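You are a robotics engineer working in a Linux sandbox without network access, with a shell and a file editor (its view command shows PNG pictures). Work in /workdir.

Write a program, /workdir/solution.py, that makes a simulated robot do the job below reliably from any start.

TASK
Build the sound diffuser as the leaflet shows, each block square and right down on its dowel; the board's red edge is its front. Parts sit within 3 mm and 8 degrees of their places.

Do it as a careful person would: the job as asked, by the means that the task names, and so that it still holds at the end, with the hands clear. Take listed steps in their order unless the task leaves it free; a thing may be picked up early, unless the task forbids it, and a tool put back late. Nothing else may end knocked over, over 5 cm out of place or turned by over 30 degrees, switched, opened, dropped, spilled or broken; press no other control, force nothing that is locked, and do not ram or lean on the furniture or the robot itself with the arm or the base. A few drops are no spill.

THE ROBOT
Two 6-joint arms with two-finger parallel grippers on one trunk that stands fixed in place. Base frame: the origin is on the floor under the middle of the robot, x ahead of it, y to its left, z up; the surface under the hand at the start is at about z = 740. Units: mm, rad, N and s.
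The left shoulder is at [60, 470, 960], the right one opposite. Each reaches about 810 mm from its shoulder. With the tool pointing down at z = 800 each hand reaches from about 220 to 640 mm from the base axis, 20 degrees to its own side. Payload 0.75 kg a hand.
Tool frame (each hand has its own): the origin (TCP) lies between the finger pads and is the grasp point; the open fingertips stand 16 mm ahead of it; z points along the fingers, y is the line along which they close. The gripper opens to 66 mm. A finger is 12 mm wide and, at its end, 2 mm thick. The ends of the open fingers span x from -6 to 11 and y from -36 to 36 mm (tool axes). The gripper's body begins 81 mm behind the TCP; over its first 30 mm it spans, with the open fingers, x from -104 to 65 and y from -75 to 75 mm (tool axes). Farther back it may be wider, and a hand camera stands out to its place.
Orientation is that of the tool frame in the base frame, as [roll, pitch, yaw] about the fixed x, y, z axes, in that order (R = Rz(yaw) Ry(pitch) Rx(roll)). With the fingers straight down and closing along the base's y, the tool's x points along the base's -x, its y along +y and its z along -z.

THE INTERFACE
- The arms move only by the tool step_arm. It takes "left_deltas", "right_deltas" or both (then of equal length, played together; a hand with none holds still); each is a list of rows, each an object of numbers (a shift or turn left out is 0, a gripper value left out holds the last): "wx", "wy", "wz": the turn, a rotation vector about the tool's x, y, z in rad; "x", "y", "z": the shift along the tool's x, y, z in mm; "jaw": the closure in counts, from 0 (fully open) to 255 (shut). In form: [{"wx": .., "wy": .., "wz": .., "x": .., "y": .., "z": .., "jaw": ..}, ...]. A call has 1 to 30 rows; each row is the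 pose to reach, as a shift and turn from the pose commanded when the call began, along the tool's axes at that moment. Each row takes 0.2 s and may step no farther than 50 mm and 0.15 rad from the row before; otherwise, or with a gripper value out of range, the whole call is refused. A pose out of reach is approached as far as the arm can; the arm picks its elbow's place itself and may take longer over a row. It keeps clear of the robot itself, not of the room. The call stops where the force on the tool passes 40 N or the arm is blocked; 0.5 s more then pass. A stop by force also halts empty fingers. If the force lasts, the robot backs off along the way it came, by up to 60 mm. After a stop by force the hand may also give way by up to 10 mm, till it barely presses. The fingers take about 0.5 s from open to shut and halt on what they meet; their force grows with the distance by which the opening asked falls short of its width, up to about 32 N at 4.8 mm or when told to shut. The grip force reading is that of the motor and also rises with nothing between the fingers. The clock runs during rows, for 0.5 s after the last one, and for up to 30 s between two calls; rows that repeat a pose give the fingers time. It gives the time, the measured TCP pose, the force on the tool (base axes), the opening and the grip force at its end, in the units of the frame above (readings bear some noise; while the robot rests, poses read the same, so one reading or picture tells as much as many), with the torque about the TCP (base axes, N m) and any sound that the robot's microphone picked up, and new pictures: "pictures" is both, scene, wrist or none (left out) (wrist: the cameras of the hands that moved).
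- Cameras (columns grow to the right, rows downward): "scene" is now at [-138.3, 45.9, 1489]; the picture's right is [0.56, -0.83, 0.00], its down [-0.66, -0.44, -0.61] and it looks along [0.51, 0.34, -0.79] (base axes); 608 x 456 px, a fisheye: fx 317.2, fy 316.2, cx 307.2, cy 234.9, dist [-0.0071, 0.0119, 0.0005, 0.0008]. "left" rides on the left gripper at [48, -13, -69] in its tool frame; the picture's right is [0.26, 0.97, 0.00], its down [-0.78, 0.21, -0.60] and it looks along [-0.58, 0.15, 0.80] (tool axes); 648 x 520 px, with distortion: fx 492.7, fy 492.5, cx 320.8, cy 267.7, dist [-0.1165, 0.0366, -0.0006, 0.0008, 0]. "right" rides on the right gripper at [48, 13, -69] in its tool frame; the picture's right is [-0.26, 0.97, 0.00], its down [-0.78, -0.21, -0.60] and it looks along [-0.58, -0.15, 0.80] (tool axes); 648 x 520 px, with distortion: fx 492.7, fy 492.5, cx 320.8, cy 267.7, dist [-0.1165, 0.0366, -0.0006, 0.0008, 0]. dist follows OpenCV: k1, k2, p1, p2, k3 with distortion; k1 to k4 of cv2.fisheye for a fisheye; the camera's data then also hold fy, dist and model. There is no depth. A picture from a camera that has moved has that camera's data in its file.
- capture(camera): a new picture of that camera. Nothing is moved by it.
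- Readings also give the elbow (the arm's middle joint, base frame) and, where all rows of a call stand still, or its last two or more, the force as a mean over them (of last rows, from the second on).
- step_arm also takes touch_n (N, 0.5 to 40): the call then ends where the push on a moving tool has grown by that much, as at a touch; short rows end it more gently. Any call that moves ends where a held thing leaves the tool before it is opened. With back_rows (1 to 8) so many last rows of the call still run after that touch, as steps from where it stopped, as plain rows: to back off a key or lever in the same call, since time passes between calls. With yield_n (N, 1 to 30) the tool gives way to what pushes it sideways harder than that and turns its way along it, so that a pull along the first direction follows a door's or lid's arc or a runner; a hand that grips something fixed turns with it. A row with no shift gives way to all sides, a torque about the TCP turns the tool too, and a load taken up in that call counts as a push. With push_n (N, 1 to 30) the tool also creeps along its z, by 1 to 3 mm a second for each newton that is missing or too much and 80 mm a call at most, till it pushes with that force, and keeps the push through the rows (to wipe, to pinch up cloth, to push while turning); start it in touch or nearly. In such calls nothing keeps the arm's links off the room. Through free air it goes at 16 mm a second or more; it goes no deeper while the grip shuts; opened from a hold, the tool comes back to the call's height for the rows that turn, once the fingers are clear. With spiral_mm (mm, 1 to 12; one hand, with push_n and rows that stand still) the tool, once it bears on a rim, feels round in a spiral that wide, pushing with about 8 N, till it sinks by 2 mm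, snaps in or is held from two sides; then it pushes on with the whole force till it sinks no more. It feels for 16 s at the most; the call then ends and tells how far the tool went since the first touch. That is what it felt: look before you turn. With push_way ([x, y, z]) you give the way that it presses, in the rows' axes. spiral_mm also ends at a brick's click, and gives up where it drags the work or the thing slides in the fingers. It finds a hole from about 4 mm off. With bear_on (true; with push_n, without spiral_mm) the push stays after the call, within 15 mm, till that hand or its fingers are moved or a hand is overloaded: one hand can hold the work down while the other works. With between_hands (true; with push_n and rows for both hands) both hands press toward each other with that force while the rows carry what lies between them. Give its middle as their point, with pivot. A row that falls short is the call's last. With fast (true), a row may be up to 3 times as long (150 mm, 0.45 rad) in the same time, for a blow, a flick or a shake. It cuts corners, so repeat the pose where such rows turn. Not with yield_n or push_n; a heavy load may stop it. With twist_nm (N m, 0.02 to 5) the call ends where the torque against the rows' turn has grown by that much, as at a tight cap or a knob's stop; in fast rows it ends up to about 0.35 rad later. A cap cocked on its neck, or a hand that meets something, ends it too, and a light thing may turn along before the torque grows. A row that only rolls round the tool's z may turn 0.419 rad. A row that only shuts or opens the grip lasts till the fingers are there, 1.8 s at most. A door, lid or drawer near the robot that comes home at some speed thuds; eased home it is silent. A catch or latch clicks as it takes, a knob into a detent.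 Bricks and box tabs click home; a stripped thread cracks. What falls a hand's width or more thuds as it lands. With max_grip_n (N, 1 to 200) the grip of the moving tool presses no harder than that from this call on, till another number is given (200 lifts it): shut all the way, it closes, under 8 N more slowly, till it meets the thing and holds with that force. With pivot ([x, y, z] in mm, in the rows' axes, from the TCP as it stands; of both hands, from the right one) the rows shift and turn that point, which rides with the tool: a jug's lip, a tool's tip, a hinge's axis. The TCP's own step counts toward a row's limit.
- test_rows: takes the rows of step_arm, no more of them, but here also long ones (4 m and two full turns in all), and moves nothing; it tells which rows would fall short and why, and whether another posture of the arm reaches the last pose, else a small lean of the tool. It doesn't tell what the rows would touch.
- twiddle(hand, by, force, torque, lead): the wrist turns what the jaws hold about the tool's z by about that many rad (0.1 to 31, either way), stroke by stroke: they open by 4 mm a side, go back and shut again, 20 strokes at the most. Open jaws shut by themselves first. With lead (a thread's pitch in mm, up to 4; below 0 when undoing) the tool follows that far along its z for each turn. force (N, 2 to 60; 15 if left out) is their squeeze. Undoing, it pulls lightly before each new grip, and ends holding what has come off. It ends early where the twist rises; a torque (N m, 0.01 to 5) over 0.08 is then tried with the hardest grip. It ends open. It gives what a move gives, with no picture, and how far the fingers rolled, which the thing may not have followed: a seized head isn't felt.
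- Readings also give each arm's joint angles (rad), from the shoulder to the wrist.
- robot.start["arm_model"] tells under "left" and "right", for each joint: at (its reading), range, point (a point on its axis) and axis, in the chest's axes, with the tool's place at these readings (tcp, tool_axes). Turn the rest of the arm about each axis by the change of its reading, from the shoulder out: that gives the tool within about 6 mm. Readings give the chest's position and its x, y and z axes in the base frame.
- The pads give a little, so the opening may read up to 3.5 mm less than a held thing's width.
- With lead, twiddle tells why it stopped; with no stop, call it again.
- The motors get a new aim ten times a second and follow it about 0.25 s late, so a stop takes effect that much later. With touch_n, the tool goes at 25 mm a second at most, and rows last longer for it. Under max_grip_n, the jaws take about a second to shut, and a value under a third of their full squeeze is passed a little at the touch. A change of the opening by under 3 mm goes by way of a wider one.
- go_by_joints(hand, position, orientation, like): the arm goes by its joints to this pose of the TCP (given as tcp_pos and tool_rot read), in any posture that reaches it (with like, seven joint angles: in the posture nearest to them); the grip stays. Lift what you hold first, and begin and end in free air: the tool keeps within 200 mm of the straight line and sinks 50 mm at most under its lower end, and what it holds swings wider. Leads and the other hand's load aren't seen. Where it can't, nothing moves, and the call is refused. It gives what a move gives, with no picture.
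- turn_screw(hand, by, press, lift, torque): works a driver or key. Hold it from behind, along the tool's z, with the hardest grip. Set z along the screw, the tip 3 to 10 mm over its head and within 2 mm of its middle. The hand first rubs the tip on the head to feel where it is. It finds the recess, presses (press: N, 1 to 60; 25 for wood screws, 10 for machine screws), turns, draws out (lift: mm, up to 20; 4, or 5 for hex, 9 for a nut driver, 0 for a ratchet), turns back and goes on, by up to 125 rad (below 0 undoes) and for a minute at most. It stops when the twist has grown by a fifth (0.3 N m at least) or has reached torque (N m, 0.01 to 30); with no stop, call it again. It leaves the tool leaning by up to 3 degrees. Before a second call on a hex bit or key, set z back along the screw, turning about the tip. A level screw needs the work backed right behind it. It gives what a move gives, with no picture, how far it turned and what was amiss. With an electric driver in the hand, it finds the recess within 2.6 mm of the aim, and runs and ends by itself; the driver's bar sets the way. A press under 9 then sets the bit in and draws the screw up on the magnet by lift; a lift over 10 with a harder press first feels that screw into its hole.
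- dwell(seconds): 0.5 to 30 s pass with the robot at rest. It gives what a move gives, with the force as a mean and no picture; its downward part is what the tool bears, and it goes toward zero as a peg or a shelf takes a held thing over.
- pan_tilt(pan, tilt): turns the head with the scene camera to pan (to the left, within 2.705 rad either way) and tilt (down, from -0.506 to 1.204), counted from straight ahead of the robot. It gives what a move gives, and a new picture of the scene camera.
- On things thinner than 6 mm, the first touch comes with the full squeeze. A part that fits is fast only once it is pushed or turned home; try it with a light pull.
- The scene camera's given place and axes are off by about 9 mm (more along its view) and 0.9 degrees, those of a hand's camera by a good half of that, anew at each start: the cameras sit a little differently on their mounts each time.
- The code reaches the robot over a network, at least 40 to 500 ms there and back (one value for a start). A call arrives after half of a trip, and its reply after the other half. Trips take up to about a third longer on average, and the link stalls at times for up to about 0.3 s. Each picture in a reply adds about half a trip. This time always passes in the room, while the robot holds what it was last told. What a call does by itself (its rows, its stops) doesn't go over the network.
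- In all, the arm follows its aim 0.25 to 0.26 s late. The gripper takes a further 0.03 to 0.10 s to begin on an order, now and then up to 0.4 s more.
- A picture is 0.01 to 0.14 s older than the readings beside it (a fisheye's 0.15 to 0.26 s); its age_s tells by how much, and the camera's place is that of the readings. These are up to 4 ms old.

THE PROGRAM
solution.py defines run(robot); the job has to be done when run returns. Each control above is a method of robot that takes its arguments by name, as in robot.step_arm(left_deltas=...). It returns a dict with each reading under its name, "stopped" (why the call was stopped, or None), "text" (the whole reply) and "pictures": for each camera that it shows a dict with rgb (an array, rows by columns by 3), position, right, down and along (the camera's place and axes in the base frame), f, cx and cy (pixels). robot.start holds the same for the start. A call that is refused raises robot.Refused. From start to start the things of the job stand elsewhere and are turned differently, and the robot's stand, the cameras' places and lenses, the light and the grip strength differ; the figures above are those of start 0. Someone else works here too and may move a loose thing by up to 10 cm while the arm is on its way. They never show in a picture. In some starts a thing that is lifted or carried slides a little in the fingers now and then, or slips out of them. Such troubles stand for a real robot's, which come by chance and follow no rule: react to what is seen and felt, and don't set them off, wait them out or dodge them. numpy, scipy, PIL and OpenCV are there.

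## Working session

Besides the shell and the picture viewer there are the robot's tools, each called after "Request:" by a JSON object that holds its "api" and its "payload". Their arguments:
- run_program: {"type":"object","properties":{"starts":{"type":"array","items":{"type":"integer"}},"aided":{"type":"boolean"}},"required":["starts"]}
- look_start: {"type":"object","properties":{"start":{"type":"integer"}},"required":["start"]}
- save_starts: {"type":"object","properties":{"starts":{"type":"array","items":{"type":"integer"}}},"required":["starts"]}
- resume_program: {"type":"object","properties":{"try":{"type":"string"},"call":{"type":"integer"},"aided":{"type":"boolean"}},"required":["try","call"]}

Start 0 reads:
time: 0.0
left_tcp_pos: [350.4, 228.2, 1058.3]
left_tool_rot: [3.133, -0.01, 3.142]
left_ft_force: [0.3, 0.9, 0.9]
left_torque: [0.04, -0.01, 0.02]
left_width: 66.0
left_finger_force: 0.0
left_joint angles: [0.693, 0.072, 0.0, 1.489, 0.0, 1.593, 0.693]
left_elbow: [122.2, 418.0, 1254.9]
right_tcp_pos: [340.4, -96.3, 1016.8]
right_tool_rot: [-3.131, -0.007, -3.14]
right_ft_force: [0.3, -0.4, 1.2]
right_torque: [0.01, -0.04, -0.02]
right_width: 66.0
right_finger_force: 0.1
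right_joint angles: [0.927, 0.393, 0.0, 1.171, 0.0, 1.592, 0.925]
right_elbow: [161.9, -333.9, 1214.0]
chest position: [0.0, 0.1, 960.0]
chest axes: [[1.0, 0.0004, 0.0], [-0.0004, 1.0, 0.0], [0.0, 0.0, 1.0]]
head pan, tilt: [0.59, 0.913]
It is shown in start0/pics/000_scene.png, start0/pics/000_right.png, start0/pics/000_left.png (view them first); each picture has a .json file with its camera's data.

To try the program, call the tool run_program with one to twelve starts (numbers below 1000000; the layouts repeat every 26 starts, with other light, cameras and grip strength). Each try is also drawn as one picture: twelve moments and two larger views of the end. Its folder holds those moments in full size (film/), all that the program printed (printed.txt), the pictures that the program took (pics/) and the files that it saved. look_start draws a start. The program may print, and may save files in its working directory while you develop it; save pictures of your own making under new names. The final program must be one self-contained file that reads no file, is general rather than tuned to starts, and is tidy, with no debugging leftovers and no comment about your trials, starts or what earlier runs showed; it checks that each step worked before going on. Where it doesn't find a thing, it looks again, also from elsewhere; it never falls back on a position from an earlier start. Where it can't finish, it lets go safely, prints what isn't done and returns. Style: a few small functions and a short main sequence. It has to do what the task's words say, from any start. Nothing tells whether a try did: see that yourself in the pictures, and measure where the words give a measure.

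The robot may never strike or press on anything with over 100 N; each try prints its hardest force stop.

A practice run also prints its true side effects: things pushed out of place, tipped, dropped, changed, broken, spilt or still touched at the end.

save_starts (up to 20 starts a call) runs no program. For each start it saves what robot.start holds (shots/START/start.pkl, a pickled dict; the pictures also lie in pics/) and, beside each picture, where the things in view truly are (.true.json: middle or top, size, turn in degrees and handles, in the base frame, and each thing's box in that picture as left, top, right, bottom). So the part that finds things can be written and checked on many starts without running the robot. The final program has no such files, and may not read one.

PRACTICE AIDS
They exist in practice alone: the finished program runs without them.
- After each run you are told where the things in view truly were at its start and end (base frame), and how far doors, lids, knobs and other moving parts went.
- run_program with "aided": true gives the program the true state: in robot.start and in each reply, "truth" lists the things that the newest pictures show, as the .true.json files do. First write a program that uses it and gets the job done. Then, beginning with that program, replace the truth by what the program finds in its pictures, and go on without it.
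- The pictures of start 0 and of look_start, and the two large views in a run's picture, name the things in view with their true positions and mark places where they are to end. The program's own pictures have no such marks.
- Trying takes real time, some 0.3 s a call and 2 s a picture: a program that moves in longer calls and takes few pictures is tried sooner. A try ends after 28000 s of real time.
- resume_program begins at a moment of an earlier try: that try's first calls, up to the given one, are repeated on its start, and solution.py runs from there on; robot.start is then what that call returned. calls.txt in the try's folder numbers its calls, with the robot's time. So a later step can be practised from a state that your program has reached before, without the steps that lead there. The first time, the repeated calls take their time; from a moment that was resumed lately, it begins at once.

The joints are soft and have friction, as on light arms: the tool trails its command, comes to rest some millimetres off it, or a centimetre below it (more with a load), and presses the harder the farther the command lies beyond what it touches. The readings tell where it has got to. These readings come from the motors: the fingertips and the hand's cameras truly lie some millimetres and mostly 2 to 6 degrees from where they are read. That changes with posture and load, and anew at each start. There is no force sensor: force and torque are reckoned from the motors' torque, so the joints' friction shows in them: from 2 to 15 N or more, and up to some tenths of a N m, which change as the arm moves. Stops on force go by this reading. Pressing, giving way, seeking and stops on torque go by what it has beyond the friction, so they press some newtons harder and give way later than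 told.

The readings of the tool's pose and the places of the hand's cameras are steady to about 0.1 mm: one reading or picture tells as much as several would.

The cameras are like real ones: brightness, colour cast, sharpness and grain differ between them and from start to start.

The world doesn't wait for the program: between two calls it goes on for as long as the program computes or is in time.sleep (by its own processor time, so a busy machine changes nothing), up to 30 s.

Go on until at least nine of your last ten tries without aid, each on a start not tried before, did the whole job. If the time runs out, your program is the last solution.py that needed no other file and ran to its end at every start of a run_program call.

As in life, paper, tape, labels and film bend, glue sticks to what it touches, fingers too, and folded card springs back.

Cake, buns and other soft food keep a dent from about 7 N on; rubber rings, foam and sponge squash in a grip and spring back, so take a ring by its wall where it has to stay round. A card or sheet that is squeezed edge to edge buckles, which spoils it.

```bash
cd /workdir; ls -laR . | head -50; cat start0/pics/*.json; nproc; free -g
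```

```text
.:
total 16
drwxr-xr-x  4 agent agent 4096 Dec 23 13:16 .
drwxr-xr-x 22 root  root  4096 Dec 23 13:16 ..
drwxr-xr-x  2 agent agent 4096 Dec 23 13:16 pics
drwxr-xr-x  3 agent agent 4096 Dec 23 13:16 start0

./pics:
total 8
drwxr-xr-x 2 agent agent 4096 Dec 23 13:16 .
drwxr-xr-x 4 agent agent 4096 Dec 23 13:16 ..

./start0:
total 12
drwxr-xr-x 3 agent agent 4096 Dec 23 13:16 .
drwxr-xr-x 4 agent agent 4096 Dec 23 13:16 ..
drwxr-xr-x 2 agent agent 4096 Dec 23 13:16 pics

./start0/pics:
total 1184
drwxr-xr-x 2 agent agent   4096 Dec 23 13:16 .
drwxr-xr-x 3 agent agent   4096 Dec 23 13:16 ..
-rw-r--r-- 1 agent agent    271 Jan  1  1970 000_left.json
-rw-r--r-- 1 agent agent 359638 Jan  1  1970 000_left.png
-rw-r--r-- 1 agent agent    275 Jan  1  1970 000_right.json
-rw-r--r-- 1 agent agent 458333 Jan  1  1970 000_right.png
-rw-r--r-- 1 agent agent    271 Jan  1  1970 000_scene.json
-rw-r--r-- 1 agent agent 370686 Jan  1  1970 000_scene.png
{"position": [304.6, 214.4, 1128.4], "right": [-0.2563, 0.9665, 0.01], "down": [0.781, 0.201, 0.5914], "along": [0.5696, 0.1593, -0.8063], "f": 492.7, "cx": 320.8, "cy": 267.7, "fy": 492.5, "dist": [-0.1165, 0.0366, -0.0006, 0.0008, 0], "model": "radial", "age_s": 0.024}{"position": [293.1, -83.7, 1086.1], "right": [0.2544, 0.9671, -0.013], "down": [0.7802, -0.1973, 0.5936], "along": [0.5715, -0.1611, -0.8047], "f": 492.7, "cx": 320.8, "cy": 267.7, "fy": 492.5, "dist": [-0.1165, 0.0366, -0.0006, 0.0008, 0], "model": "radial", "age_s": 0.04}{"position": [-138.3, 45.9, 1489.0], "right": [0.556, -0.8312, 0.0], "down": [-0.6574, -0.4397, -0.6119], "along": [0.5086, 0.3402, -0.7909], "f": 317.2, "cx": 307.2, "cy": 234.9, "fy": 316.2, "dist": [-0.0071, 0.0119, 0.0005, 0.0008], "model": "fisheye", "age_s": 0.172}2
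               total        used        free      shared  buff/cache   available
Mem:               3           0           3           0           0           3
Swap:              0           0           0
```

View /workdir/start0/pics/000_scene.png

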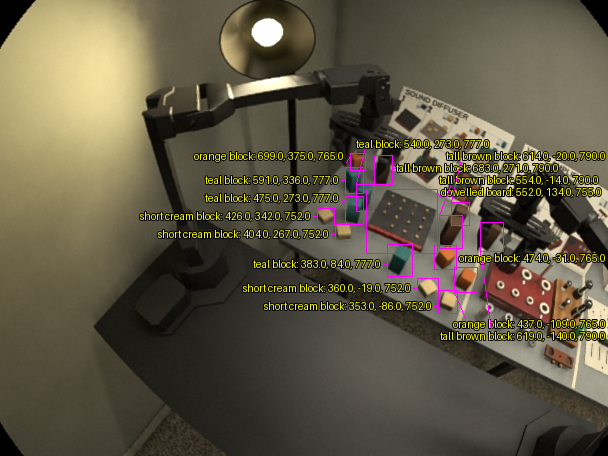

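View /workdir/start0/pics/000_right.png

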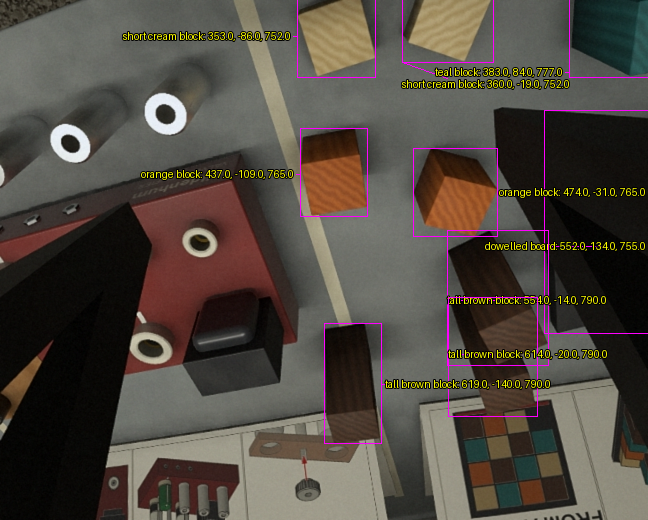

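View /workdir/start0/pics/000_left.png

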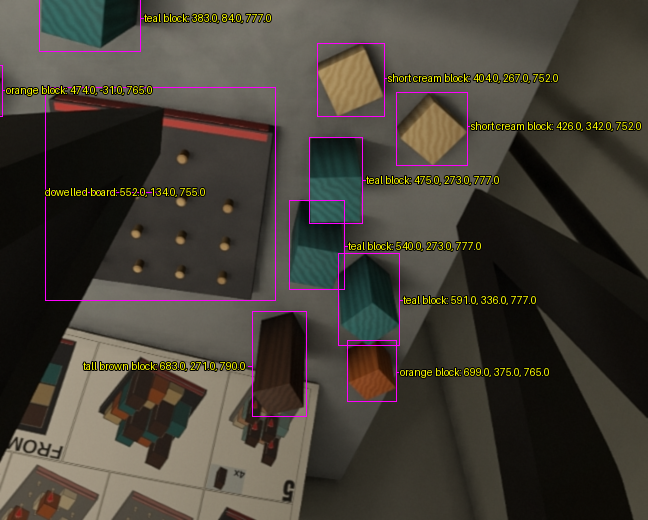

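Request:
{"api": "save_starts", "payload": {"starts": [0,1,2,3,4,5,6,7,8,9,10,11,12]}}

```text
shots/0: start.pkl, pics/000_scene.true.json, pics/000_right.true.json, pics/000_left.true.json
shots/1: start.pkl, pics/000_scene.true.json, pics/000_right.true.json, pics/000_left.true.json
shots/2: start.pkl, pics/000_scene.true.json, pics/000_right.true.json, pics/000_left.true.json
shots/3: start.pkl, pics/000_scene.true.json, pics/000_right.true.json, pics/000_left.true.json
shots/4: start.pkl, pics/000_scene.true.json, pics/000_right.true.json, pics/000_left.true.json
shots/5: start.pkl, pics/000_scene.true.json, pics/000_right.true.json, pics/000_left.true.json
shots/6: start.pkl, pics/000_scene.true.json, pics/000_right.true.json, pics/000_left.true.json
shots/7: start.pkl, pics/000_scene.true.json, pics/000_right.true.json, pics/000_left.true.json
shots/8: start.pkl, pics/000_scene.true.json, pics/000_right.true.json, pics/000_left.true.json
shots/9: start.pkl, pics/000_scene.true.json, pics/000_right.true.json, pics/000_left.true.json
shots/10: start.pkl, pics/000_scene.true.json, pics/000_right.true.json, pics/000_left.true.json
shots/11: start.pkl, pics/000_scene.true.json, pics/000_right.true.json, pics/000_left.true.json
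shots/12: start.pkl, pics/000_scene.true.json, pics/000_right.true.json, pics/000_left.true.json
```

Request:
{"api": "save_starts", "payload": {"starts": [13,14,15,16,17,18,19,20,21,22,23,24,25]}}

```text
shots/13: start.pkl, pics/000_scene.true.json, pics/000_right.true.json, pics/000_left.true.json
shots/14: start.pkl, pics/000_scene.true.json, pics/000_right.true.json, pics/000_left.true.json
shots/15: start.pkl, pics/000_scene.true.json, pics/000_right.true.json, pics/000_left.true.json
shots/16: start.pkl, pics/000_scene.true.json, pics/000_right.true.json, pics/000_left.true.json
shots/17: start.pkl, pics/000_scene.true.json, pics/000_right.true.json, pics/000_left.true.json
shots/18: start.pkl, pics/000_scene.true.json, pics/000_right.true.json, pics/000_left.true.json
shots/19: start.pkl, pics/000_scene.true.json, pics/000_right.true.json, pics/000_left.true.json
shots/20: start.pkl, pics/000_scene.true.json, pics/000_right.true.json, pics/000_left.true.json
shots/21: start.pkl, pics/000_scene.true.json, pics/000_right.true.json, pics/000_left.true.json
shots/22: start.pkl, pics/000_scene.true.json, pics/000_right.true.json, pics/000_left.true.json
start 23: the simulator could not run this start; take another
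shots/24: start.pkl, pics/000_scene.true.json, pics/000_right.true.json, pics/000_left.true.json
shots/25: start.pkl, pics/000_scene.true.json, pics/000_right.true.json, pics/000_left.true.json
```

```bash
cd /workdir; ls -R shots/0; cat shots/0/pics/000_scene.true.json; python3 -c "
import pickle,pprint
d=pickle.load(open('shots/0/start.pkl','rb'))
for k,v in d.items():
    if k=='pictures':
        for c,p in v.items(): print(c,{a:(b.shape if hasattr(b,'shape') and a=='rgb' else b) for a,b in p.items()})
    else: print(k, v)
"; python3 -c "import cv2,scipy,numpy,sys;print(cv2.__version__,scipy.__version__,numpy.__version__,sys.version)"; pip list 2>/dev/null
```

```text
shots/0:
pics
start.pkl

shots/0/pics:
000_left.json
000_left.png
000_left.true.json
000_right.json
000_right.png
000_right.true.json
000_scene.json
000_scene.png
000_scene.true.json
{"time_s": 0.0, "things": [{"name": "dowelled board", "centre": [552.0, 134.0, 755.0], "size": [180.0, 180.0, 30.0], "yaw": -87.0, "tilt": 0, "foot_top_z": [740.0, 770.0], "box": [366, 189, 437, 253]}, {"name": "short cream block", "centre": [404.0, 267.0, 752.0], "size": [38.0, 38.0, 25.0], "yaw": 38.0, "tilt": 0, "foot_top_z": [740.0, 765.0], "box": [335, 224, 351, 241]}, {"name": "short cream block", "centre": [360.0, -19.0, 752.0], "size": [38.0, 38.0, 25.0], "yaw": -31.0, "tilt": 0, "foot_top_z": [740.0, 765.0], "box": [417, 278, 438, 299]}, {"name": "short cream block", "centre": [353.0, -86.0, 752.0], "size": [38.0, 38.0, 25.0], "yaw": -87.0, "tilt": 0, "foot_top_z": [740.0, 765.0], "box": [438, 290, 457, 313]}, {"name": "short cream block", "centre": [426.0, 342.0, 752.0], "size": [38.0, 38.0, 25.0], "yaw": -115.0, "tilt": 0, "foot_top_z": [740.0, 765.0], "box": [317, 208, 334, 225]}, {"name": "teal block", "centre":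 [475.0, 273.0, 777.0], "size": [38.0, 38.0, 75.0], "yaw": -75.0, "tilt": 0, "foot_top_z": [740.0, 815.0], "box": [345, 196, 363, 224]}, {"name": "teal block", "centre": [383.0, 84.0, 777.0], "size": [38.0, 38.0, 75.0], "yaw": -94.0, "tilt": 0, "foot_top_z": [740.0, 815.0], "box": [387, 244, 412, 276]}, {"name": "orange block", "centre": [474.0, -31.0, 765.0], "size": [38.0, 38.0, 50.0], "yaw": -119.0, "tilt": 0, "foot_top_z": [740.0, 790.0], "box": [434, 245, 456, 269]}, {"name": "teal block", "centre": [591.0, 336.0, 777.0], "size": [38.0, 38.0, 75.0], "yaw": -122.0, "tilt": 0, "foot_top_z": [740.0, 815.0], "box": [345, 167, 363, 193]}, {"name": "teal block", "centre": [540.0, 273.0, 777.0], "size": [38.0, 38.0, 75.0], "yaw": -89.0, "tilt": 0, "foot_top_z": [740.0, 815.0], "box": [356, 184, 373, 211]}, {"name": "tall brown block", "centre": [554.0, -14.0, 790.0], "size": [38.0, 38.0, 100.0], "yaw": -73.0, "tilt": 0, "foot_top_z": [740.0, 840.0], "box": [439, 215, 462, 248]}, {"name": "orange block", "centre": [437.0, -109.0, 765.0], "size": [38.0, 38.0, 50.0], "yaw": -95.0, "tilt": 0, "foot_top_z": [740.0, 790.0], "box": [454, 267, 477, 292]}, {"name": "orange block", "centre": [699.0, 375.0, 765.0], "size": [38.0, 38.0, 50.0], "yaw": -132.0, "tilt": 0, "foot_top_z": [740.0, 790.0], "box": [350, 153, 365, 170]}, {"name": "tall brown block", "centre": [683.0, 271.0, 790.0], "size": [38.0, 38.0, 100.0], "yaw": 33.0, "tilt": 0, "foot_top_z": [740.0, 840.0], "box": [374, 155, 392, 184]}, {"name": "tall brown block", "centre": [614.0, -20.0, 790.0], "size": [38.0, 38.0, 100.0], "yaw": -82.0, "tilt": 0, "foot_top_z": [740.0, 840.0], "box": [451, 202, 469, 225]}, {"name": "tall brown block", "centre": [619.0, -140.0, 790.0], "size": [38.0, 38.0, 100.0], "yaw": -94.0, "tilt":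 0, "foot_top_z": [740.0, 840.0], "box": [480, 222, 503, 251]}]}stopped None
text time: 0.0
left_tcp_pos: [350.4, 228.2, 1058.3]
left_tool_rot: [3.133, -0.01, 3.142]
left_ft_force: [0.3, 0.9, 0.9]
left_torque: [0.04, -0.01, 0.02]
left_width: 66.0
left_finger_force: 0.0
left_joint angles: [0.693, 0.072, 0.0, 1.489, 0.0, 1.593, 0.693]
left_elbow: [122.2, 418.0, 1254.9]
right_tcp_pos: [340.4, -96.3, 1016.8]
right_tool_rot: [-3.131, -0.007, -3.14]
right_ft_force: [0.3, -0.4, 1.2]
right_torque: [0.01, -0.04, -0.02]
right_width: 66.0
right_finger_force: 0.1
right_joint angles: [0.927, 0.393, 0.0, 1.171, 0.0, 1.592, 0.925]
right_elbow: [161.9, -333.9, 1214.0]
chest position: [0.0, 0.1, 960.0]
chest axes: [[1.0, 0.0004, 0.0], [-0.0004, 1.0, 0.0], [0.0, 0.0, 1.0]]
head pan, tilt: [0.59, 0.913]
time 0.0
left_tcp_pos [350.4, 228.2, 1058.3]
left_tool_rot [3.133, -0.01, 3.142]
left_ft_force [0.3, 0.9, 0.9]
left_torque [0.04, -0.01, 0.02]
left_width 66.0
left_finger_force 0.0
left_joint angles [0.693, 0.072, 0.0, 1.489, 0.0, 1.593, 0.693]
left_elbow [122.2, 418.0, 1254.9]
right_tcp_pos [340.4, -96.3, 1016.8]
right_tool_rot [-3.131, -0.007, -3.14]
right_ft_force [0.3, -0.4, 1.2]
right_torque [0.01, -0.04, -0.02]
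right_width 66.0
right_finger_force 0.1
right_joint angles [0.927, 0.393, 0.0, 1.171, 0.0, 1.592, 0.925]
right_elbow [161.9, -333.9, 1214.0]
chest position [0.0, 0.1, 960.0]
chest axes [[1.0, 0.0004, 0.0], [-0.0004, 1.0, 0.0], [0.0, 0.0, 1.0]]
head pan, tilt [0.59, 0.913]
scene {'position': array([-138.3,   45.9, 1489. ]), 'right': array([ 0.556 , -0.8312,  0.    ]), 'down': array([-0.6574, -0.4397, -0.6119]), 'along': array([ 0.5086,  0.3402, -0.7909]), 'f': 317.2, 'cx': 307.2, 'cy': 234.9, 'fy': 316.2, 'dist': array([-0.0071,  0.0119,  0.0005,  0.0008]), 'model': 'fisheye', 'age_s': 0.172, 'rgb': (456, 608, 3)}
right {'position': array([ 293.1,  -83.7, 1086.1]), 'right': array([ 0.2544,  0.9671, -0.013 ]), 'down': array([ 0.7802, -0.1973,  0.5936]), 'along': array([ 0.5715, -0.1611, -0.8047]), 'f': 492.7, 'cx': 320.8, 'cy': 267.7, 'fy': 492.5, 'dist': array([-0.1165,  0.0366, -0.0006,  0.0008,  0.    ]), 'model': 'radial', 'age_s': 0.04, 'rgb': (520, 648, 3)}
left {'position': array([ 304.6,  214.4, 1128.4]), 'right': array([-0.2563,  0.9665,  0.01  ]), 'down': array([0.781 , 0.201 , 0.5914]), 'along': array([ 0.5696,  0.1593, -0.8063]), 'f': 492.7, 'cx': 320.8, 'cy': 267.7, 'fy': 492.5, 'dist': array([-0.1165,  0.0366, -0.0006,  0.0008,  0.    ]), 'model': 'radial', 'age_s': 0.024, 'rgb': (520, 648, 3)}
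arm_model {'left': {'at': [0.69359, 0.07156, 0.0, 1.48911, 0.00035, 1.59436, 0.69255], 'range': [[-3.05433, 3.05433], [-1.81514, 1.22173], [0.0, 0.0], [0.03491, 3.10669], [-3.05433, 3.05433], [-1.8326, 2.19911], [-3.05433, 3.05433]], 'point': [[60.0, 470.0, -48.0], [60.0, 470.0, 0.0], [60.0, 470.0, 0.0], [122.2, 418.3, 295.0], [276.0, 290.4, 297.0], [352.8, 226.5, 298.0], [351.7, 227.4, 193.2]], 'axis': [[0.0, 0.0, -1.0], [0.6393, 0.7689, 0.0], [0.0, 0.0, 0.0], [0.6393, 0.7689, 0.0], [-0.7689, 0.6393, -0.01], [0.6393, 0.7689, -0.0004], [0.0106, -0.0083, 0.9999]], 'slides': [False, False, False, False, False, False, False], 'tcp': [350.8, 228.2, 98.2], 'tool_axes': [[-1.0, 0.0003, 0.0098], [0.0004, 1.0, 0.0083], [-0.0098, 0.0083, -0.9999]]}, 'right': {'at': [0.92712, 0.39305, 0.0, 1.17077, 0.00017, 1.59191, 0.92502], 'range': [[-3.05433, 3.05433], [-1.81514, 1.22173], [0.0, 0.0], [0.03491, 3.10669], [-3.05433, 3.05433], [-1.8326, 2.19911], [-3.05433, 3.05433]], 'point': [[60.0, -470.0, -48.1], [60.0, -470.0, 0.0], [60.0, -470.0, 0.0], [162.0, -334.1, 254.3], [282.0, -174.1, 255.7], [342.0, -94.1, 256.4], [341.1, -95.3, 151.7]], 'axis': [[0.0, 0.0, 1.0], [-0.7999, 0.6001, 0.0], [0.0, 0.0, 0.0], [-0.7999, 0.6001, 0.0], [0.6001, 0.7999, 0.007], [-0.7999, 0.6001, 0.0001], [-0.0086, -0.0112, -0.9999]], 'slides': [False, False, False, False, False, False, False], 'tcp': [340.4, -96.3, 56.7], 'tool_axes': [[-1.0, -0.0013, 0.0078], [-0.0014, 0.9999, -0.0112], [-0.0078, -0.0112, -0.9999]]}}
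4.12.0 1.16.1 2.3.5 3.13.15 (main, Aug  5 2026, 12:25:43) [GCC 15.3.0]
```

```bash
cd /workdir; mkdir -p v; python3 -c "
import pickle,cv2,numpy as np,glob
S=[s for s in range(26) if s!=23]
for k in range(0,25,6):
    ims=[]
    for s in S[k:k+6]:
        d=pickle.load(open(f'shots/{s}/start.pkl','rb'))
        im=d['pictures']['scene']['rgb'][:,:,::-1].copy()
        print(s,im.shape,d['pictures']['left']['rgb'].shape, d['pictures']['scene']['position'], d['pictures']['scene']['f'],d['pictures']['left']['f'],d['pictures']['left']['dist'],d['head pan, tilt'],d['left_tcp_pos'],d['right_tcp_pos'],d['chest position'])
        im=cv2.resize(im,(608,456))
        cv2.putText(im,str(s),(10,30),0,1,(0,255,0),2)
        ims.append(im)
    while len(ims)<6: ims.append(ims[0]*0)
    cv2.imwrite(f'v/sc{k}.png',np.vstack([np.hstack(ims[:3]),np.hstack(ims[3:])]))
"
```

```text
0 (456, 608, 3) (520, 648, 3) [-138.3   45.9 1489. ] 317.2 492.7 [-0.1165  0.0366 -0.0006  0.0008  0.    ] [0.59, 0.913] [350.4, 228.2, 1058.3] [340.4, -96.3, 1016.8] [0.0, 0.1, 960.0]
1 (456, 608, 3) (520, 648, 3) [-116.3   -9.1 1501.3] 317.2 492.7 [-0.1165  0.0366 -0.0006  0.0008  0.    ] [-0.099, 0.771] [399.1, 255.7, 1011.3] [347.3, -68.8, 1012.3] [0.0, 0.1, 960.1]
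2 (456, 608, 3) (520, 648, 3) [-115.8   34.7 1514.2] 317.2 492.7 [-0.1165  0.0366 -0.0006  0.0008  0.    ] [0.365, 0.635] [350.2, 280.6, 1081.8] [279.0, -80.3, 1087.8] [0.0, -0.0, 959.9]
3 (456, 608, 3) (520, 648, 3) [-155.4   31.6 1468.3] 317.2 492.7 [-0.1165  0.0366 -0.0006  0.0008  0.    ] [0.55, 1.201] [354.6, 279.6, 1059.2] [347.4, -66.1, 973.3] [0.1, 0.2, 960.1]
4 (456, 608, 3) (520, 648, 3) [-114.3  -23.1 1509.6] 317.2 492.7 [-0.1165  0.0366 -0.0006  0.0008  0.    ] [-0.244, 0.682] [360.5, 211.9, 997.6] [282.7, -63.6, 1033.8] [0.2, -0.1, 959.9]
5 (456, 608, 3) (520, 648, 3) [-135.4   -9.3 1477.7] 317.2 492.7 [-0.1165  0.0366 -0.0006  0.0008  0.    ] [-0.129, 1.058] [368.9, 309.9, 990.1] [349.9, -52.4, 982.9] [0.0, -0.1, 960.0]
6 (456, 608, 3) (520, 648, 3) [-145.9   -1.7 1468.7] 317.2 492.7 [-0.1165  0.0366 -0.0006  0.0008  0.    ] [-0.028, 1.194] [357.0, 218.3, 1016.5] [340.5, -95.9, 1026.7] [0.1, -0.0, 960.1]
7 (456, 608, 3) (520, 648, 3) [-108.1    3.5 1517.7] 317.2 492.7 [-0.1165  0.0366 -0.0006  0.0008  0.    ] [0.037, 0.6] [364.6, 207.1, 1052.5] [345.0, -78.4, 990.1] [0.0, -0.0, 960.1]
8 (456, 608, 3) (520, 648, 3) [-126.7  -21.5 1489.5] 317.2 492.7 [-0.1165  0.0366 -0.0006  0.0008  0.    ] [-0.262, 0.906] [358.8, 215.0, 1037.1] [284.2, -59.3, 1072.1] [0.0, -0.0, 959.9]
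9 (456, 608, 3) (520, 648, 3) [-137.8   47.2 1490.5] 317.2 492.7 [-0.1165  0.0366 -0.0006  0.0008  0.    ] [0.599, 0.894] [371.1, 191.5, 1026.4] [338.5, -104.3, 1013.4] [-0.0, 0.0, 960.0]
10 (456, 608, 3) (520, 648, 3) [-105.4  -15.7 1530.1] 317.2 492.7 [-0.1165  0.0366 -0.0006  0.0008  0.    ] [-0.154, 0.476] [410.9, 291.3, 1016.7] [283.1, -62.2, 1052.0] [-0.2, -0.1, 960.0]
11 (456, 608, 3) (520, 648, 3) [-108.4   -2.8 1516.6] 317.2 492.7 [-0.1165  0.0366 -0.0006  0.0008  0.    ] [-0.028, 0.609] [334.8, 250.6, 1000.4] [350.4, -47.3, 989.5] [0.1, 0.1, 959.9]
12 (456, 608, 3) (520, 648, 3) [-150.4   21.8 1468.3] 317.2 492.7 [-0.1165  0.0366 -0.0006  0.0008  0.    ] [0.367, 1.201] [394.2, 238.9, 977.3] [350.2, -52.9, 985.3] [-0.1, 0.0, 960.0]
13 (456, 608, 3) (520, 648, 3) [-126.7    6.4 1486.4] 317.2 492.7 [-0.1165  0.0366 -0.0006  0.0008  0.    ] [0.079, 0.944] [362.4, 318.5, 984.3] [342.1, -90.3, 977.4] [-0.1, -0.0, 960.1]
14 (456, 608, 3) (520, 648, 3) [-110.4   -2.2 1512.1] 317.2 492.7 [-0.1165  0.0366 -0.0006  0.0008  0.    ] [-0.023, 0.656] [310.7, 280.0, 1053.0] [351.2, -44.9, 1005.8] [0.0, 0.1, 959.9]
15 (456, 608, 3) (520, 648, 3) [-144.6   44.9 1482.3] 317.2 492.7 [-0.1165  0.0366 -0.0006  0.0008  0.    ] [0.623, 0.997] [357.0, 272.0, 1042.7] [341.2, -91.4, 990.5] [-0.1, 0.0, 960.1]
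16 (456, 608, 3) (520, 648, 3) [-128.4  -15.8 1486.1] 317.2 492.7 [-0.1165  0.0366 -0.0006  0.0008  0.    ] [-0.197, 0.948] [334.0, 252.2, 979.3] [350.7, -50.8, 1034.4] [-0.1, 0.1, 960.0]
17 (456, 608, 3) (520, 648, 3) [-129.2   36.8 1493.5] 317.2 492.7 [-0.1165  0.0366 -0.0006  0.0008  0.    ] [0.442, 0.859] [359.3, 275.3, 1076.1] [343.2, -85.1, 999.6] [0.2, -0.1, 960.0]
18 (456, 608, 3) (520, 648, 3) [-1.1370e+02 -1.5000e+00  1.5051e+03] 317.2 492.7 [-0.1165  0.0366 -0.0006  0.0008  0.    ] [-0.016, 0.731] [441.8, 304.0, 998.6] [350.2, -49.3, 972.9] [-0.2, 0.1, 960.1]
19 (456, 608, 3) (520, 648, 3) [-133.4    6.8 1479.4] 317.2 492.7 [-0.1165  0.0366 -0.0006  0.0008  0.    ] [0.091, 1.035] [312.6, 167.3, 1054.1] [343.4, -87.4, 1031.2] [0.0, -0.1, 960.2]
20 (456, 608, 3) (520, 648, 3) [-140.1   -9.  1473.6] 317.2 492.7 [-0.1165  0.0366 -0.0006  0.0008  0.    ] [-0.134, 1.117] [350.6, 228.8, 1067.8] [342.9, -88.4, 990.4] [0.0, -0.2, 959.9]
21 (456, 608, 3) (520, 648, 3) [-129.3   29.6 1489.6] 317.2 492.7 [-0.1165  0.0366 -0.0006  0.0008  0.    ] [0.365, 0.906] [384.7, 330.9, 994.3] [284.5, -55.4, 1058.9] [0.1, 0.1, 959.8]
22 (456, 608, 3) (520, 648, 3) [-123.6   19.3 1492.8] 317.2 492.7 [-0.1165  0.0366 -0.0006  0.0008  0.    ] [0.229, 0.867] [344.2, 236.5, 1023.1] [280.5, -72.2, 1075.0] [0.0, 0.0, 960.1]
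24 (456, 608, 3) (520, 648, 3) [-113.   -24.3 1513.1] 317.2 492.7 [-0.1165  0.0366 -0.0006  0.0008  0.    ] [-0.253, 0.646] [313.2, 277.0, 1080.1] [286.2, -44.9, 1053.3] [-0.1, -0.1, 960.1]
25 (456, 608, 3) (520, 648, 3) [-110.8    3.  1511.2] 317.2 492.7 [-0.1165  0.0366 -0.0006  0.0008  0.    ] [0.033, 0.665] [348.2, 231.0, 1075.5] [349.5, -55.5, 988.6] [-0.2, 0.0, 960.0]
```

View /workdir/v/sc0.png

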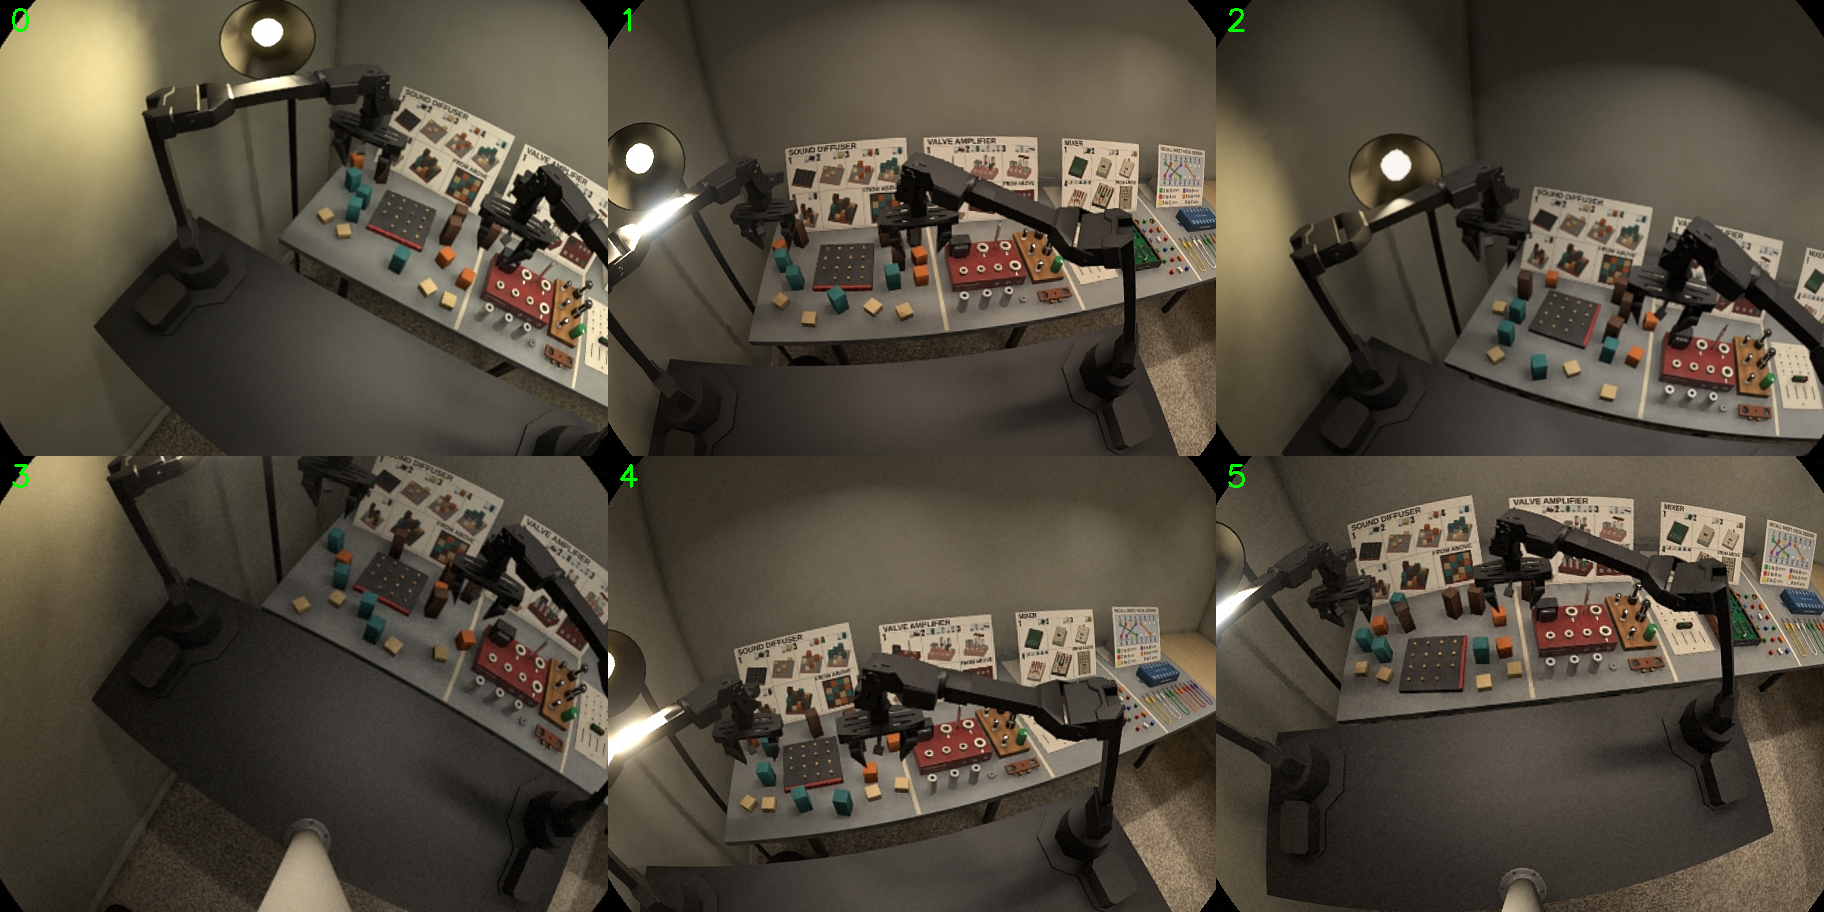

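View /workdir/v/sc6.png

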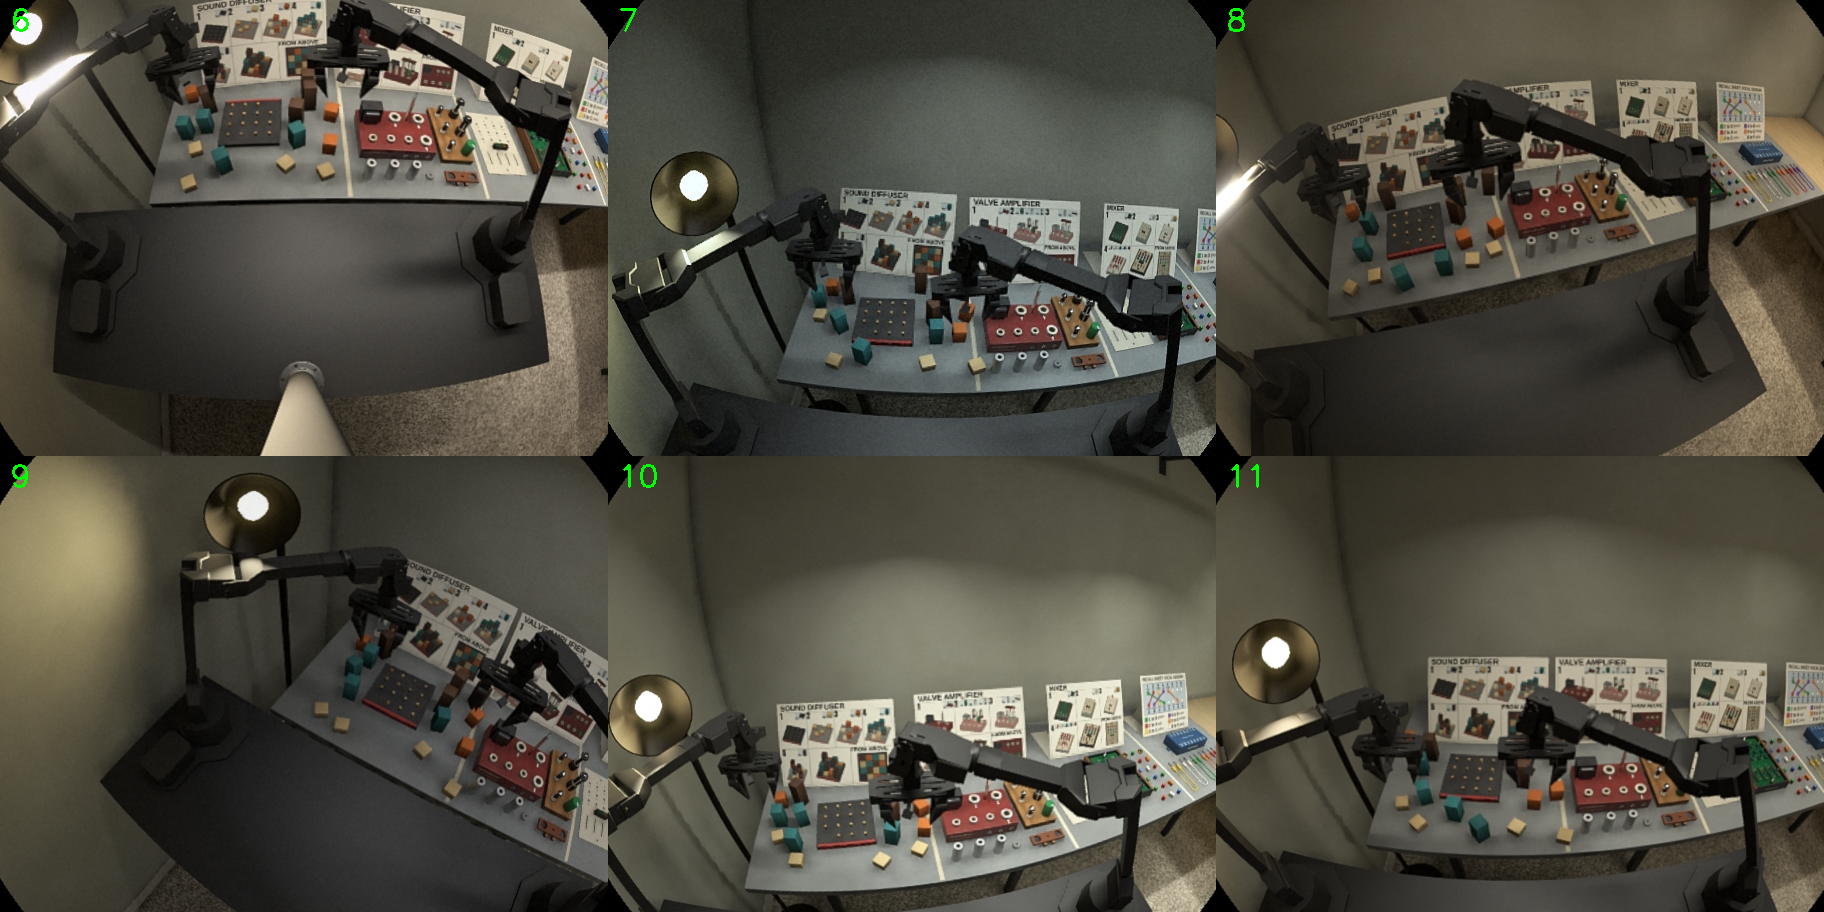

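```bash
cd /workdir; cat > lay.py <<'E'
import json,cv2,numpy as np
S=[s for s in range(26) if s!=23]
col={'short cream block':(150,220,240),'orange block':(0,120,255),'teal block':(160,150,0),'tall brown block':(30,50,100)}
ims=[]
for s in S:
    T={}
    for c in ['scene','left','right']:
        for t in json.load(open(f'shots/{s}/pics/000_{c}.true.json'))['things']:
            T[(t['name'],tuple(t['centre']))]=t
    im=np.full((360,400,3),255,np.uint8)
    f=lambda p:(int(200-(p[1]-130)*0.55),int(360-(p[0]-200)*0.55))
    from collections import Counter
    print(s,dict(Counter(k[0] for k in T)),[ (t['centre'],t['yaw'],t['size']) for t in T.values() if 'board' in t['name']], set(tuple(t['size']) for t in T.values()))
    for t in T.values():
        a=np.radians(t['yaw']);R=np.array([[np.cos(a),-np.sin(a)],[np.sin(a),np.cos(a)]])
        P=[f(np.array(t['centre'][:2])+R@(np.array(q)*t['size'][:2])/2) for q in [(1,1),(1,-1),(-1,-1),(-1,1)]]
        cv2.fillPoly(im,[np.array(P)],col.get(t['name'],(90,90,90)))
        if 'board' in t['name']: cv2.line(im,P[1],P[2],(0,0,255),3)
    for sh in [(60,470),(60,-470)]:
        cv2.circle(im,f(sh),int(600*.55),(0,200,0),1)
    cv2.putText(im,str(s),(10,30),0,1,(0,0,0),2); cv2.rectangle(im,(0,0),(399,359),(0,0,0))
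    ims.append(im)
cv2.imwrite('v/lay.png',np.vstack([np.hstack(ims[i:i+5]) for i in range(0,25,5)]))
E
python3 lay.py
```

```text
0 {'dowelled board': 1, 'short cream block': 4, 'teal block': 4, 'orange block': 3, 'tall brown block': 4} [([552.0, 134.0, 755.0], -87.0, [180.0, 180.0, 30.0])] {(38.0, 38.0, 75.0), (38.0, 38.0, 100.0), (38.0, 38.0, 25.0), (180.0, 180.0, 30.0), (38.0, 38.0, 50.0)}
1 {'dowelled board': 1, 'short cream block': 4, 'teal block': 4, 'orange block': 3, 'tall brown block': 4} [([542.0, 142.0, 755.0], -93.0, [180.0, 180.0, 30.0])] {(38.0, 38.0, 75.0), (38.0, 38.0, 100.0), (38.0, 38.0, 25.0), (180.0, 180.0, 30.0), (38.0, 38.0, 50.0)}
2 {'dowelled board': 1, 'short cream block': 4, 'teal block': 4, 'orange block': 3, 'tall brown block': 4} [([514.0, 138.0, 755.0], -4.0, [180.0, 180.0, 30.0])] {(38.0, 38.0, 75.0), (38.0, 38.0, 100.0), (38.0, 38.0, 25.0), (180.0, 180.0, 30.0), (38.0, 38.0, 50.0)}
3 {'dowelled board': 1, 'short cream block': 4, 'teal block': 4, 'orange block': 3, 'tall brown block': 4} [([512.0, 137.0, 755.0], -90.0, [180.0, 180.0, 30.0])] {(38.0, 38.0, 75.0), (38.0, 38.0, 100.0), (38.0, 38.0, 25.0), (180.0, 180.0, 30.0), (38.0, 38.0, 50.0)}
4 {'dowelled board': 1, 'short cream block': 4, 'teal block': 4, 'orange block': 3, 'tall brown block': 4} [([527.0, 143.0, 755.0], -87.0, [180.0, 180.0, 30.0])] {(38.0, 38.0, 75.0), (38.0, 38.0, 100.0), (38.0, 38.0, 25.0), (180.0, 180.0, 30.0), (38.0, 38.0, 50.0)}
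5 {'dowelled board': 1, 'short cream block': 4, 'teal block': 4, 'orange block': 3, 'tall brown block': 4} [([384.0, 172.0, 755.0], -6.0, [180.0, 180.0, 30.0])] {(38.0, 38.0, 75.0), (38.0, 38.0, 100.0), (38.0, 38.0, 25.0), (180.0, 180.0, 30.0), (38.0, 38.0, 50.0)}
6 {'dowelled board': 1, 'short cream block': 4, 'teal block': 4, 'orange block': 3, 'tall brown block': 4} [([502.0, 139.0, 755.0], 90.0, [180.0, 180.0, 30.0])] {(38.0, 38.0, 75.0), (38.0, 38.0, 100.0), (38.0, 38.0, 25.0), (180.0, 180.0, 30.0), (38.0, 38.0, 50.0)}
7 {'dowelled board': 1, 'short cream block': 4, 'teal block': 4, 'orange block': 3, 'tall brown block': 4} [([530.0, 130.0, 755.0], -90.0, [180.0, 180.0, 30.0])] {(38.0, 38.0, 75.0), (38.0, 38.0, 100.0), (38.0, 38.0, 25.0), (180.0, 180.0, 30.0), (38.0, 38.0, 50.0)}
8 {'dowelled board': 1, 'short cream block': 4, 'teal block': 4, 'orange block': 3, 'tall brown block': 4} [([530.0, 130.0, 755.0], -90.0, [180.0, 180.0, 30.0])] {(38.0, 38.0, 75.0), (38.0, 38.0, 100.0), (38.0, 38.0, 25.0), (180.0, 180.0, 30.0), (38.0, 38.0, 50.0)}
9 {'dowelled board': 1, 'short cream block': 4, 'teal block': 4, 'orange block': 3, 'tall brown block': 4} [([491.0, 116.0, 755.0], -90.0, [180.0, 180.0, 30.0])] {(38.0, 38.0, 75.0), (38.0, 38.0, 100.0), (38.0, 38.0, 25.0), (180.0, 180.0, 30.0), (38.0, 38.0, 50.0)}
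10 {'dowelled board': 1, 'short cream block': 4, 'teal block': 4, 'orange block': 3, 'tall brown block': 4} [([526.0, 124.0, 755.0], -87.0, [180.0, 180.0, 30.0])] {(38.0, 38.0, 75.0), (38.0, 38.0, 100.0), (38.0, 38.0, 25.0), (180.0, 180.0, 30.0), (38.0, 38.0, 50.0)}
11 {'dowelled board': 1, 'short cream block': 4, 'teal block': 4, 'orange block': 3, 'tall brown block': 4} [([557.0, 131.0, 755.0], -93.0, [180.0, 180.0, 30.0])] {(38.0, 38.0, 75.0), (38.0, 38.0, 100.0), (38.0, 38.0, 25.0), (180.0, 180.0, 30.0), (38.0, 38.0, 50.0)}
12 {'dowelled board': 1, 'short cream block': 4, 'teal block': 4, 'orange block': 3, 'tall brown block': 4} [([543.0, 118.0, 755.0], -88.0, [180.0, 180.0, 30.0])] {(38.0, 38.0, 75.0), (38.0, 38.0, 100.0), (38.0, 38.0, 25.0), (180.0, 180.0, 30.0), (38.0, 38.0, 50.0)}
13 {'dowelled board': 1, 'short cream block': 4, 'teal block': 4, 'orange block': 3, 'tall brown block': 4} [([530.0, 130.0, 755.0], -90.0, [180.0, 180.0, 30.0])] {(38.0, 38.0, 75.0), (38.0, 38.0, 100.0), (38.0, 38.0, 25.0), (180.0, 180.0, 30.0), (38.0, 38.0, 50.0)}
14 {'dowelled board': 1, 'short cream block': 4, 'teal block': 4, 'orange block': 3, 'tall brown block': 4} [([518.0, 183.0, 755.0], -100.0, [180.0, 180.0, 30.0])] {(38.0, 38.0, 75.0), (38.0, 38.0, 100.0), (38.0, 38.0, 25.0), (180.0, 180.0, 30.0), (38.0, 38.0, 50.0)}
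15 {'dowelled board': 1, 'short cream block': 4, 'teal block': 4, 'orange block': 3, 'tall brown block': 4} [([454.0, 124.0, 755.0], -84.0, [180.0, 180.0, 30.0])] {(38.0, 38.0, 75.0), (38.0, 38.0, 100.0), (38.0, 38.0, 25.0), (180.0, 180.0, 30.0), (38.0, 38.0, 50.0)}
16 {'dowelled board': 1, 'short cream block': 4, 'teal block': 4, 'orange block': 3, 'tall brown block': 4} [([478.0, 144.0, 755.0], -91.0, [180.0, 180.0, 30.0])] {(38.0, 38.0, 75.0), (38.0, 38.0, 100.0), (38.0, 38.0, 25.0), (180.0, 180.0, 30.0), (38.0, 38.0, 50.0)}
17 {'dowelled board': 1, 'short cream block': 4, 'teal block': 4, 'orange block': 3, 'tall brown block': 4} [([526.0, 132.0, 755.0], -82.0, [180.0, 180.0, 30.0])] {(38.0, 38.0, 75.0), (38.0, 38.0, 100.0), (38.0, 38.0, 25.0), (180.0, 180.0, 30.0), (38.0, 38.0, 50.0)}
18 {'dowelled board': 1, 'short cream block': 4, 'teal block': 4, 'orange block': 3, 'tall brown block': 4} [([520.0, 126.0, 755.0], -97.0, [180.0, 180.0, 30.0])] {(38.0, 38.0, 75.0), (38.0, 38.0, 100.0), (38.0, 38.0, 25.0), (180.0, 180.0, 30.0), (38.0, 38.0, 50.0)}
19 {'dowelled board': 1, 'short cream block': 4, 'teal block': 4, 'orange block': 3, 'tall brown block': 4} [([500.0, 132.0, 755.0], -89.0, [180.0, 180.0, 30.0])] {(38.0, 38.0, 75.0), (38.0, 38.0, 100.0), (38.0, 38.0, 25.0), (180.0, 180.0, 30.0), (38.0, 38.0, 50.0)}
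20 {'dowelled board': 1, 'short cream block': 4, 'teal block': 4, 'orange block': 3, 'tall brown block': 4} [([530.0, 130.0, 755.0], -90.0, [180.0, 180.0, 30.0])] {(38.0, 38.0, 75.0), (38.0, 38.0, 100.0), (38.0, 38.0, 25.0), (180.0, 180.0, 30.0), (38.0, 38.0, 50.0)}
21 {'dowelled board': 1, 'short cream block': 4, 'teal block': 4, 'orange block': 3, 'tall brown block': 4} [([538.0, 120.0, 755.0], -88.0, [180.0, 180.0, 30.0])] {(38.0, 38.0, 75.0), (38.0, 38.0, 100.0), (38.0, 38.0, 25.0), (180.0, 180.0, 30.0), (38.0, 38.0, 50.0)}
22 {'dowelled board': 1, 'short cream block': 4, 'teal block': 4, 'orange block': 3, 'tall brown block': 4} [([521.0, 133.0, 755.0], -90.0, [180.0, 180.0, 30.0])] {(38.0, 38.0, 75.0), (38.0, 38.0, 100.0), (38.0, 38.0, 25.0), (180.0, 180.0, 30.0), (38.0, 38.0, 50.0)}
24 {'dowelled board': 1, 'short cream block': 4, 'teal block': 4, 'orange block': 3, 'tall brown block': 4} [([562.0, 138.0, 755.0], -92.0, [180.0, 180.0, 30.0])] {(38.0, 38.0, 75.0), (38.0, 38.0, 100.0), (38.0, 38.0, 25.0), (180.0, 180.0, 30.0), (38.0, 38.0, 50.0)}
25 {'dowelled board': 1, 'short cream block': 4, 'teal block': 4, 'orange block': 3, 'tall brown block': 4} [([476.0, 137.0, 755.0], 86.0, [180.0, 180.0, 30.0])] {(38.0, 38.0, 75.0), (38.0, 38.0, 100.0), (38.0, 38.0, 25.0), (180.0, 180.0, 30.0), (38.0, 38.0, 50.0)}
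```

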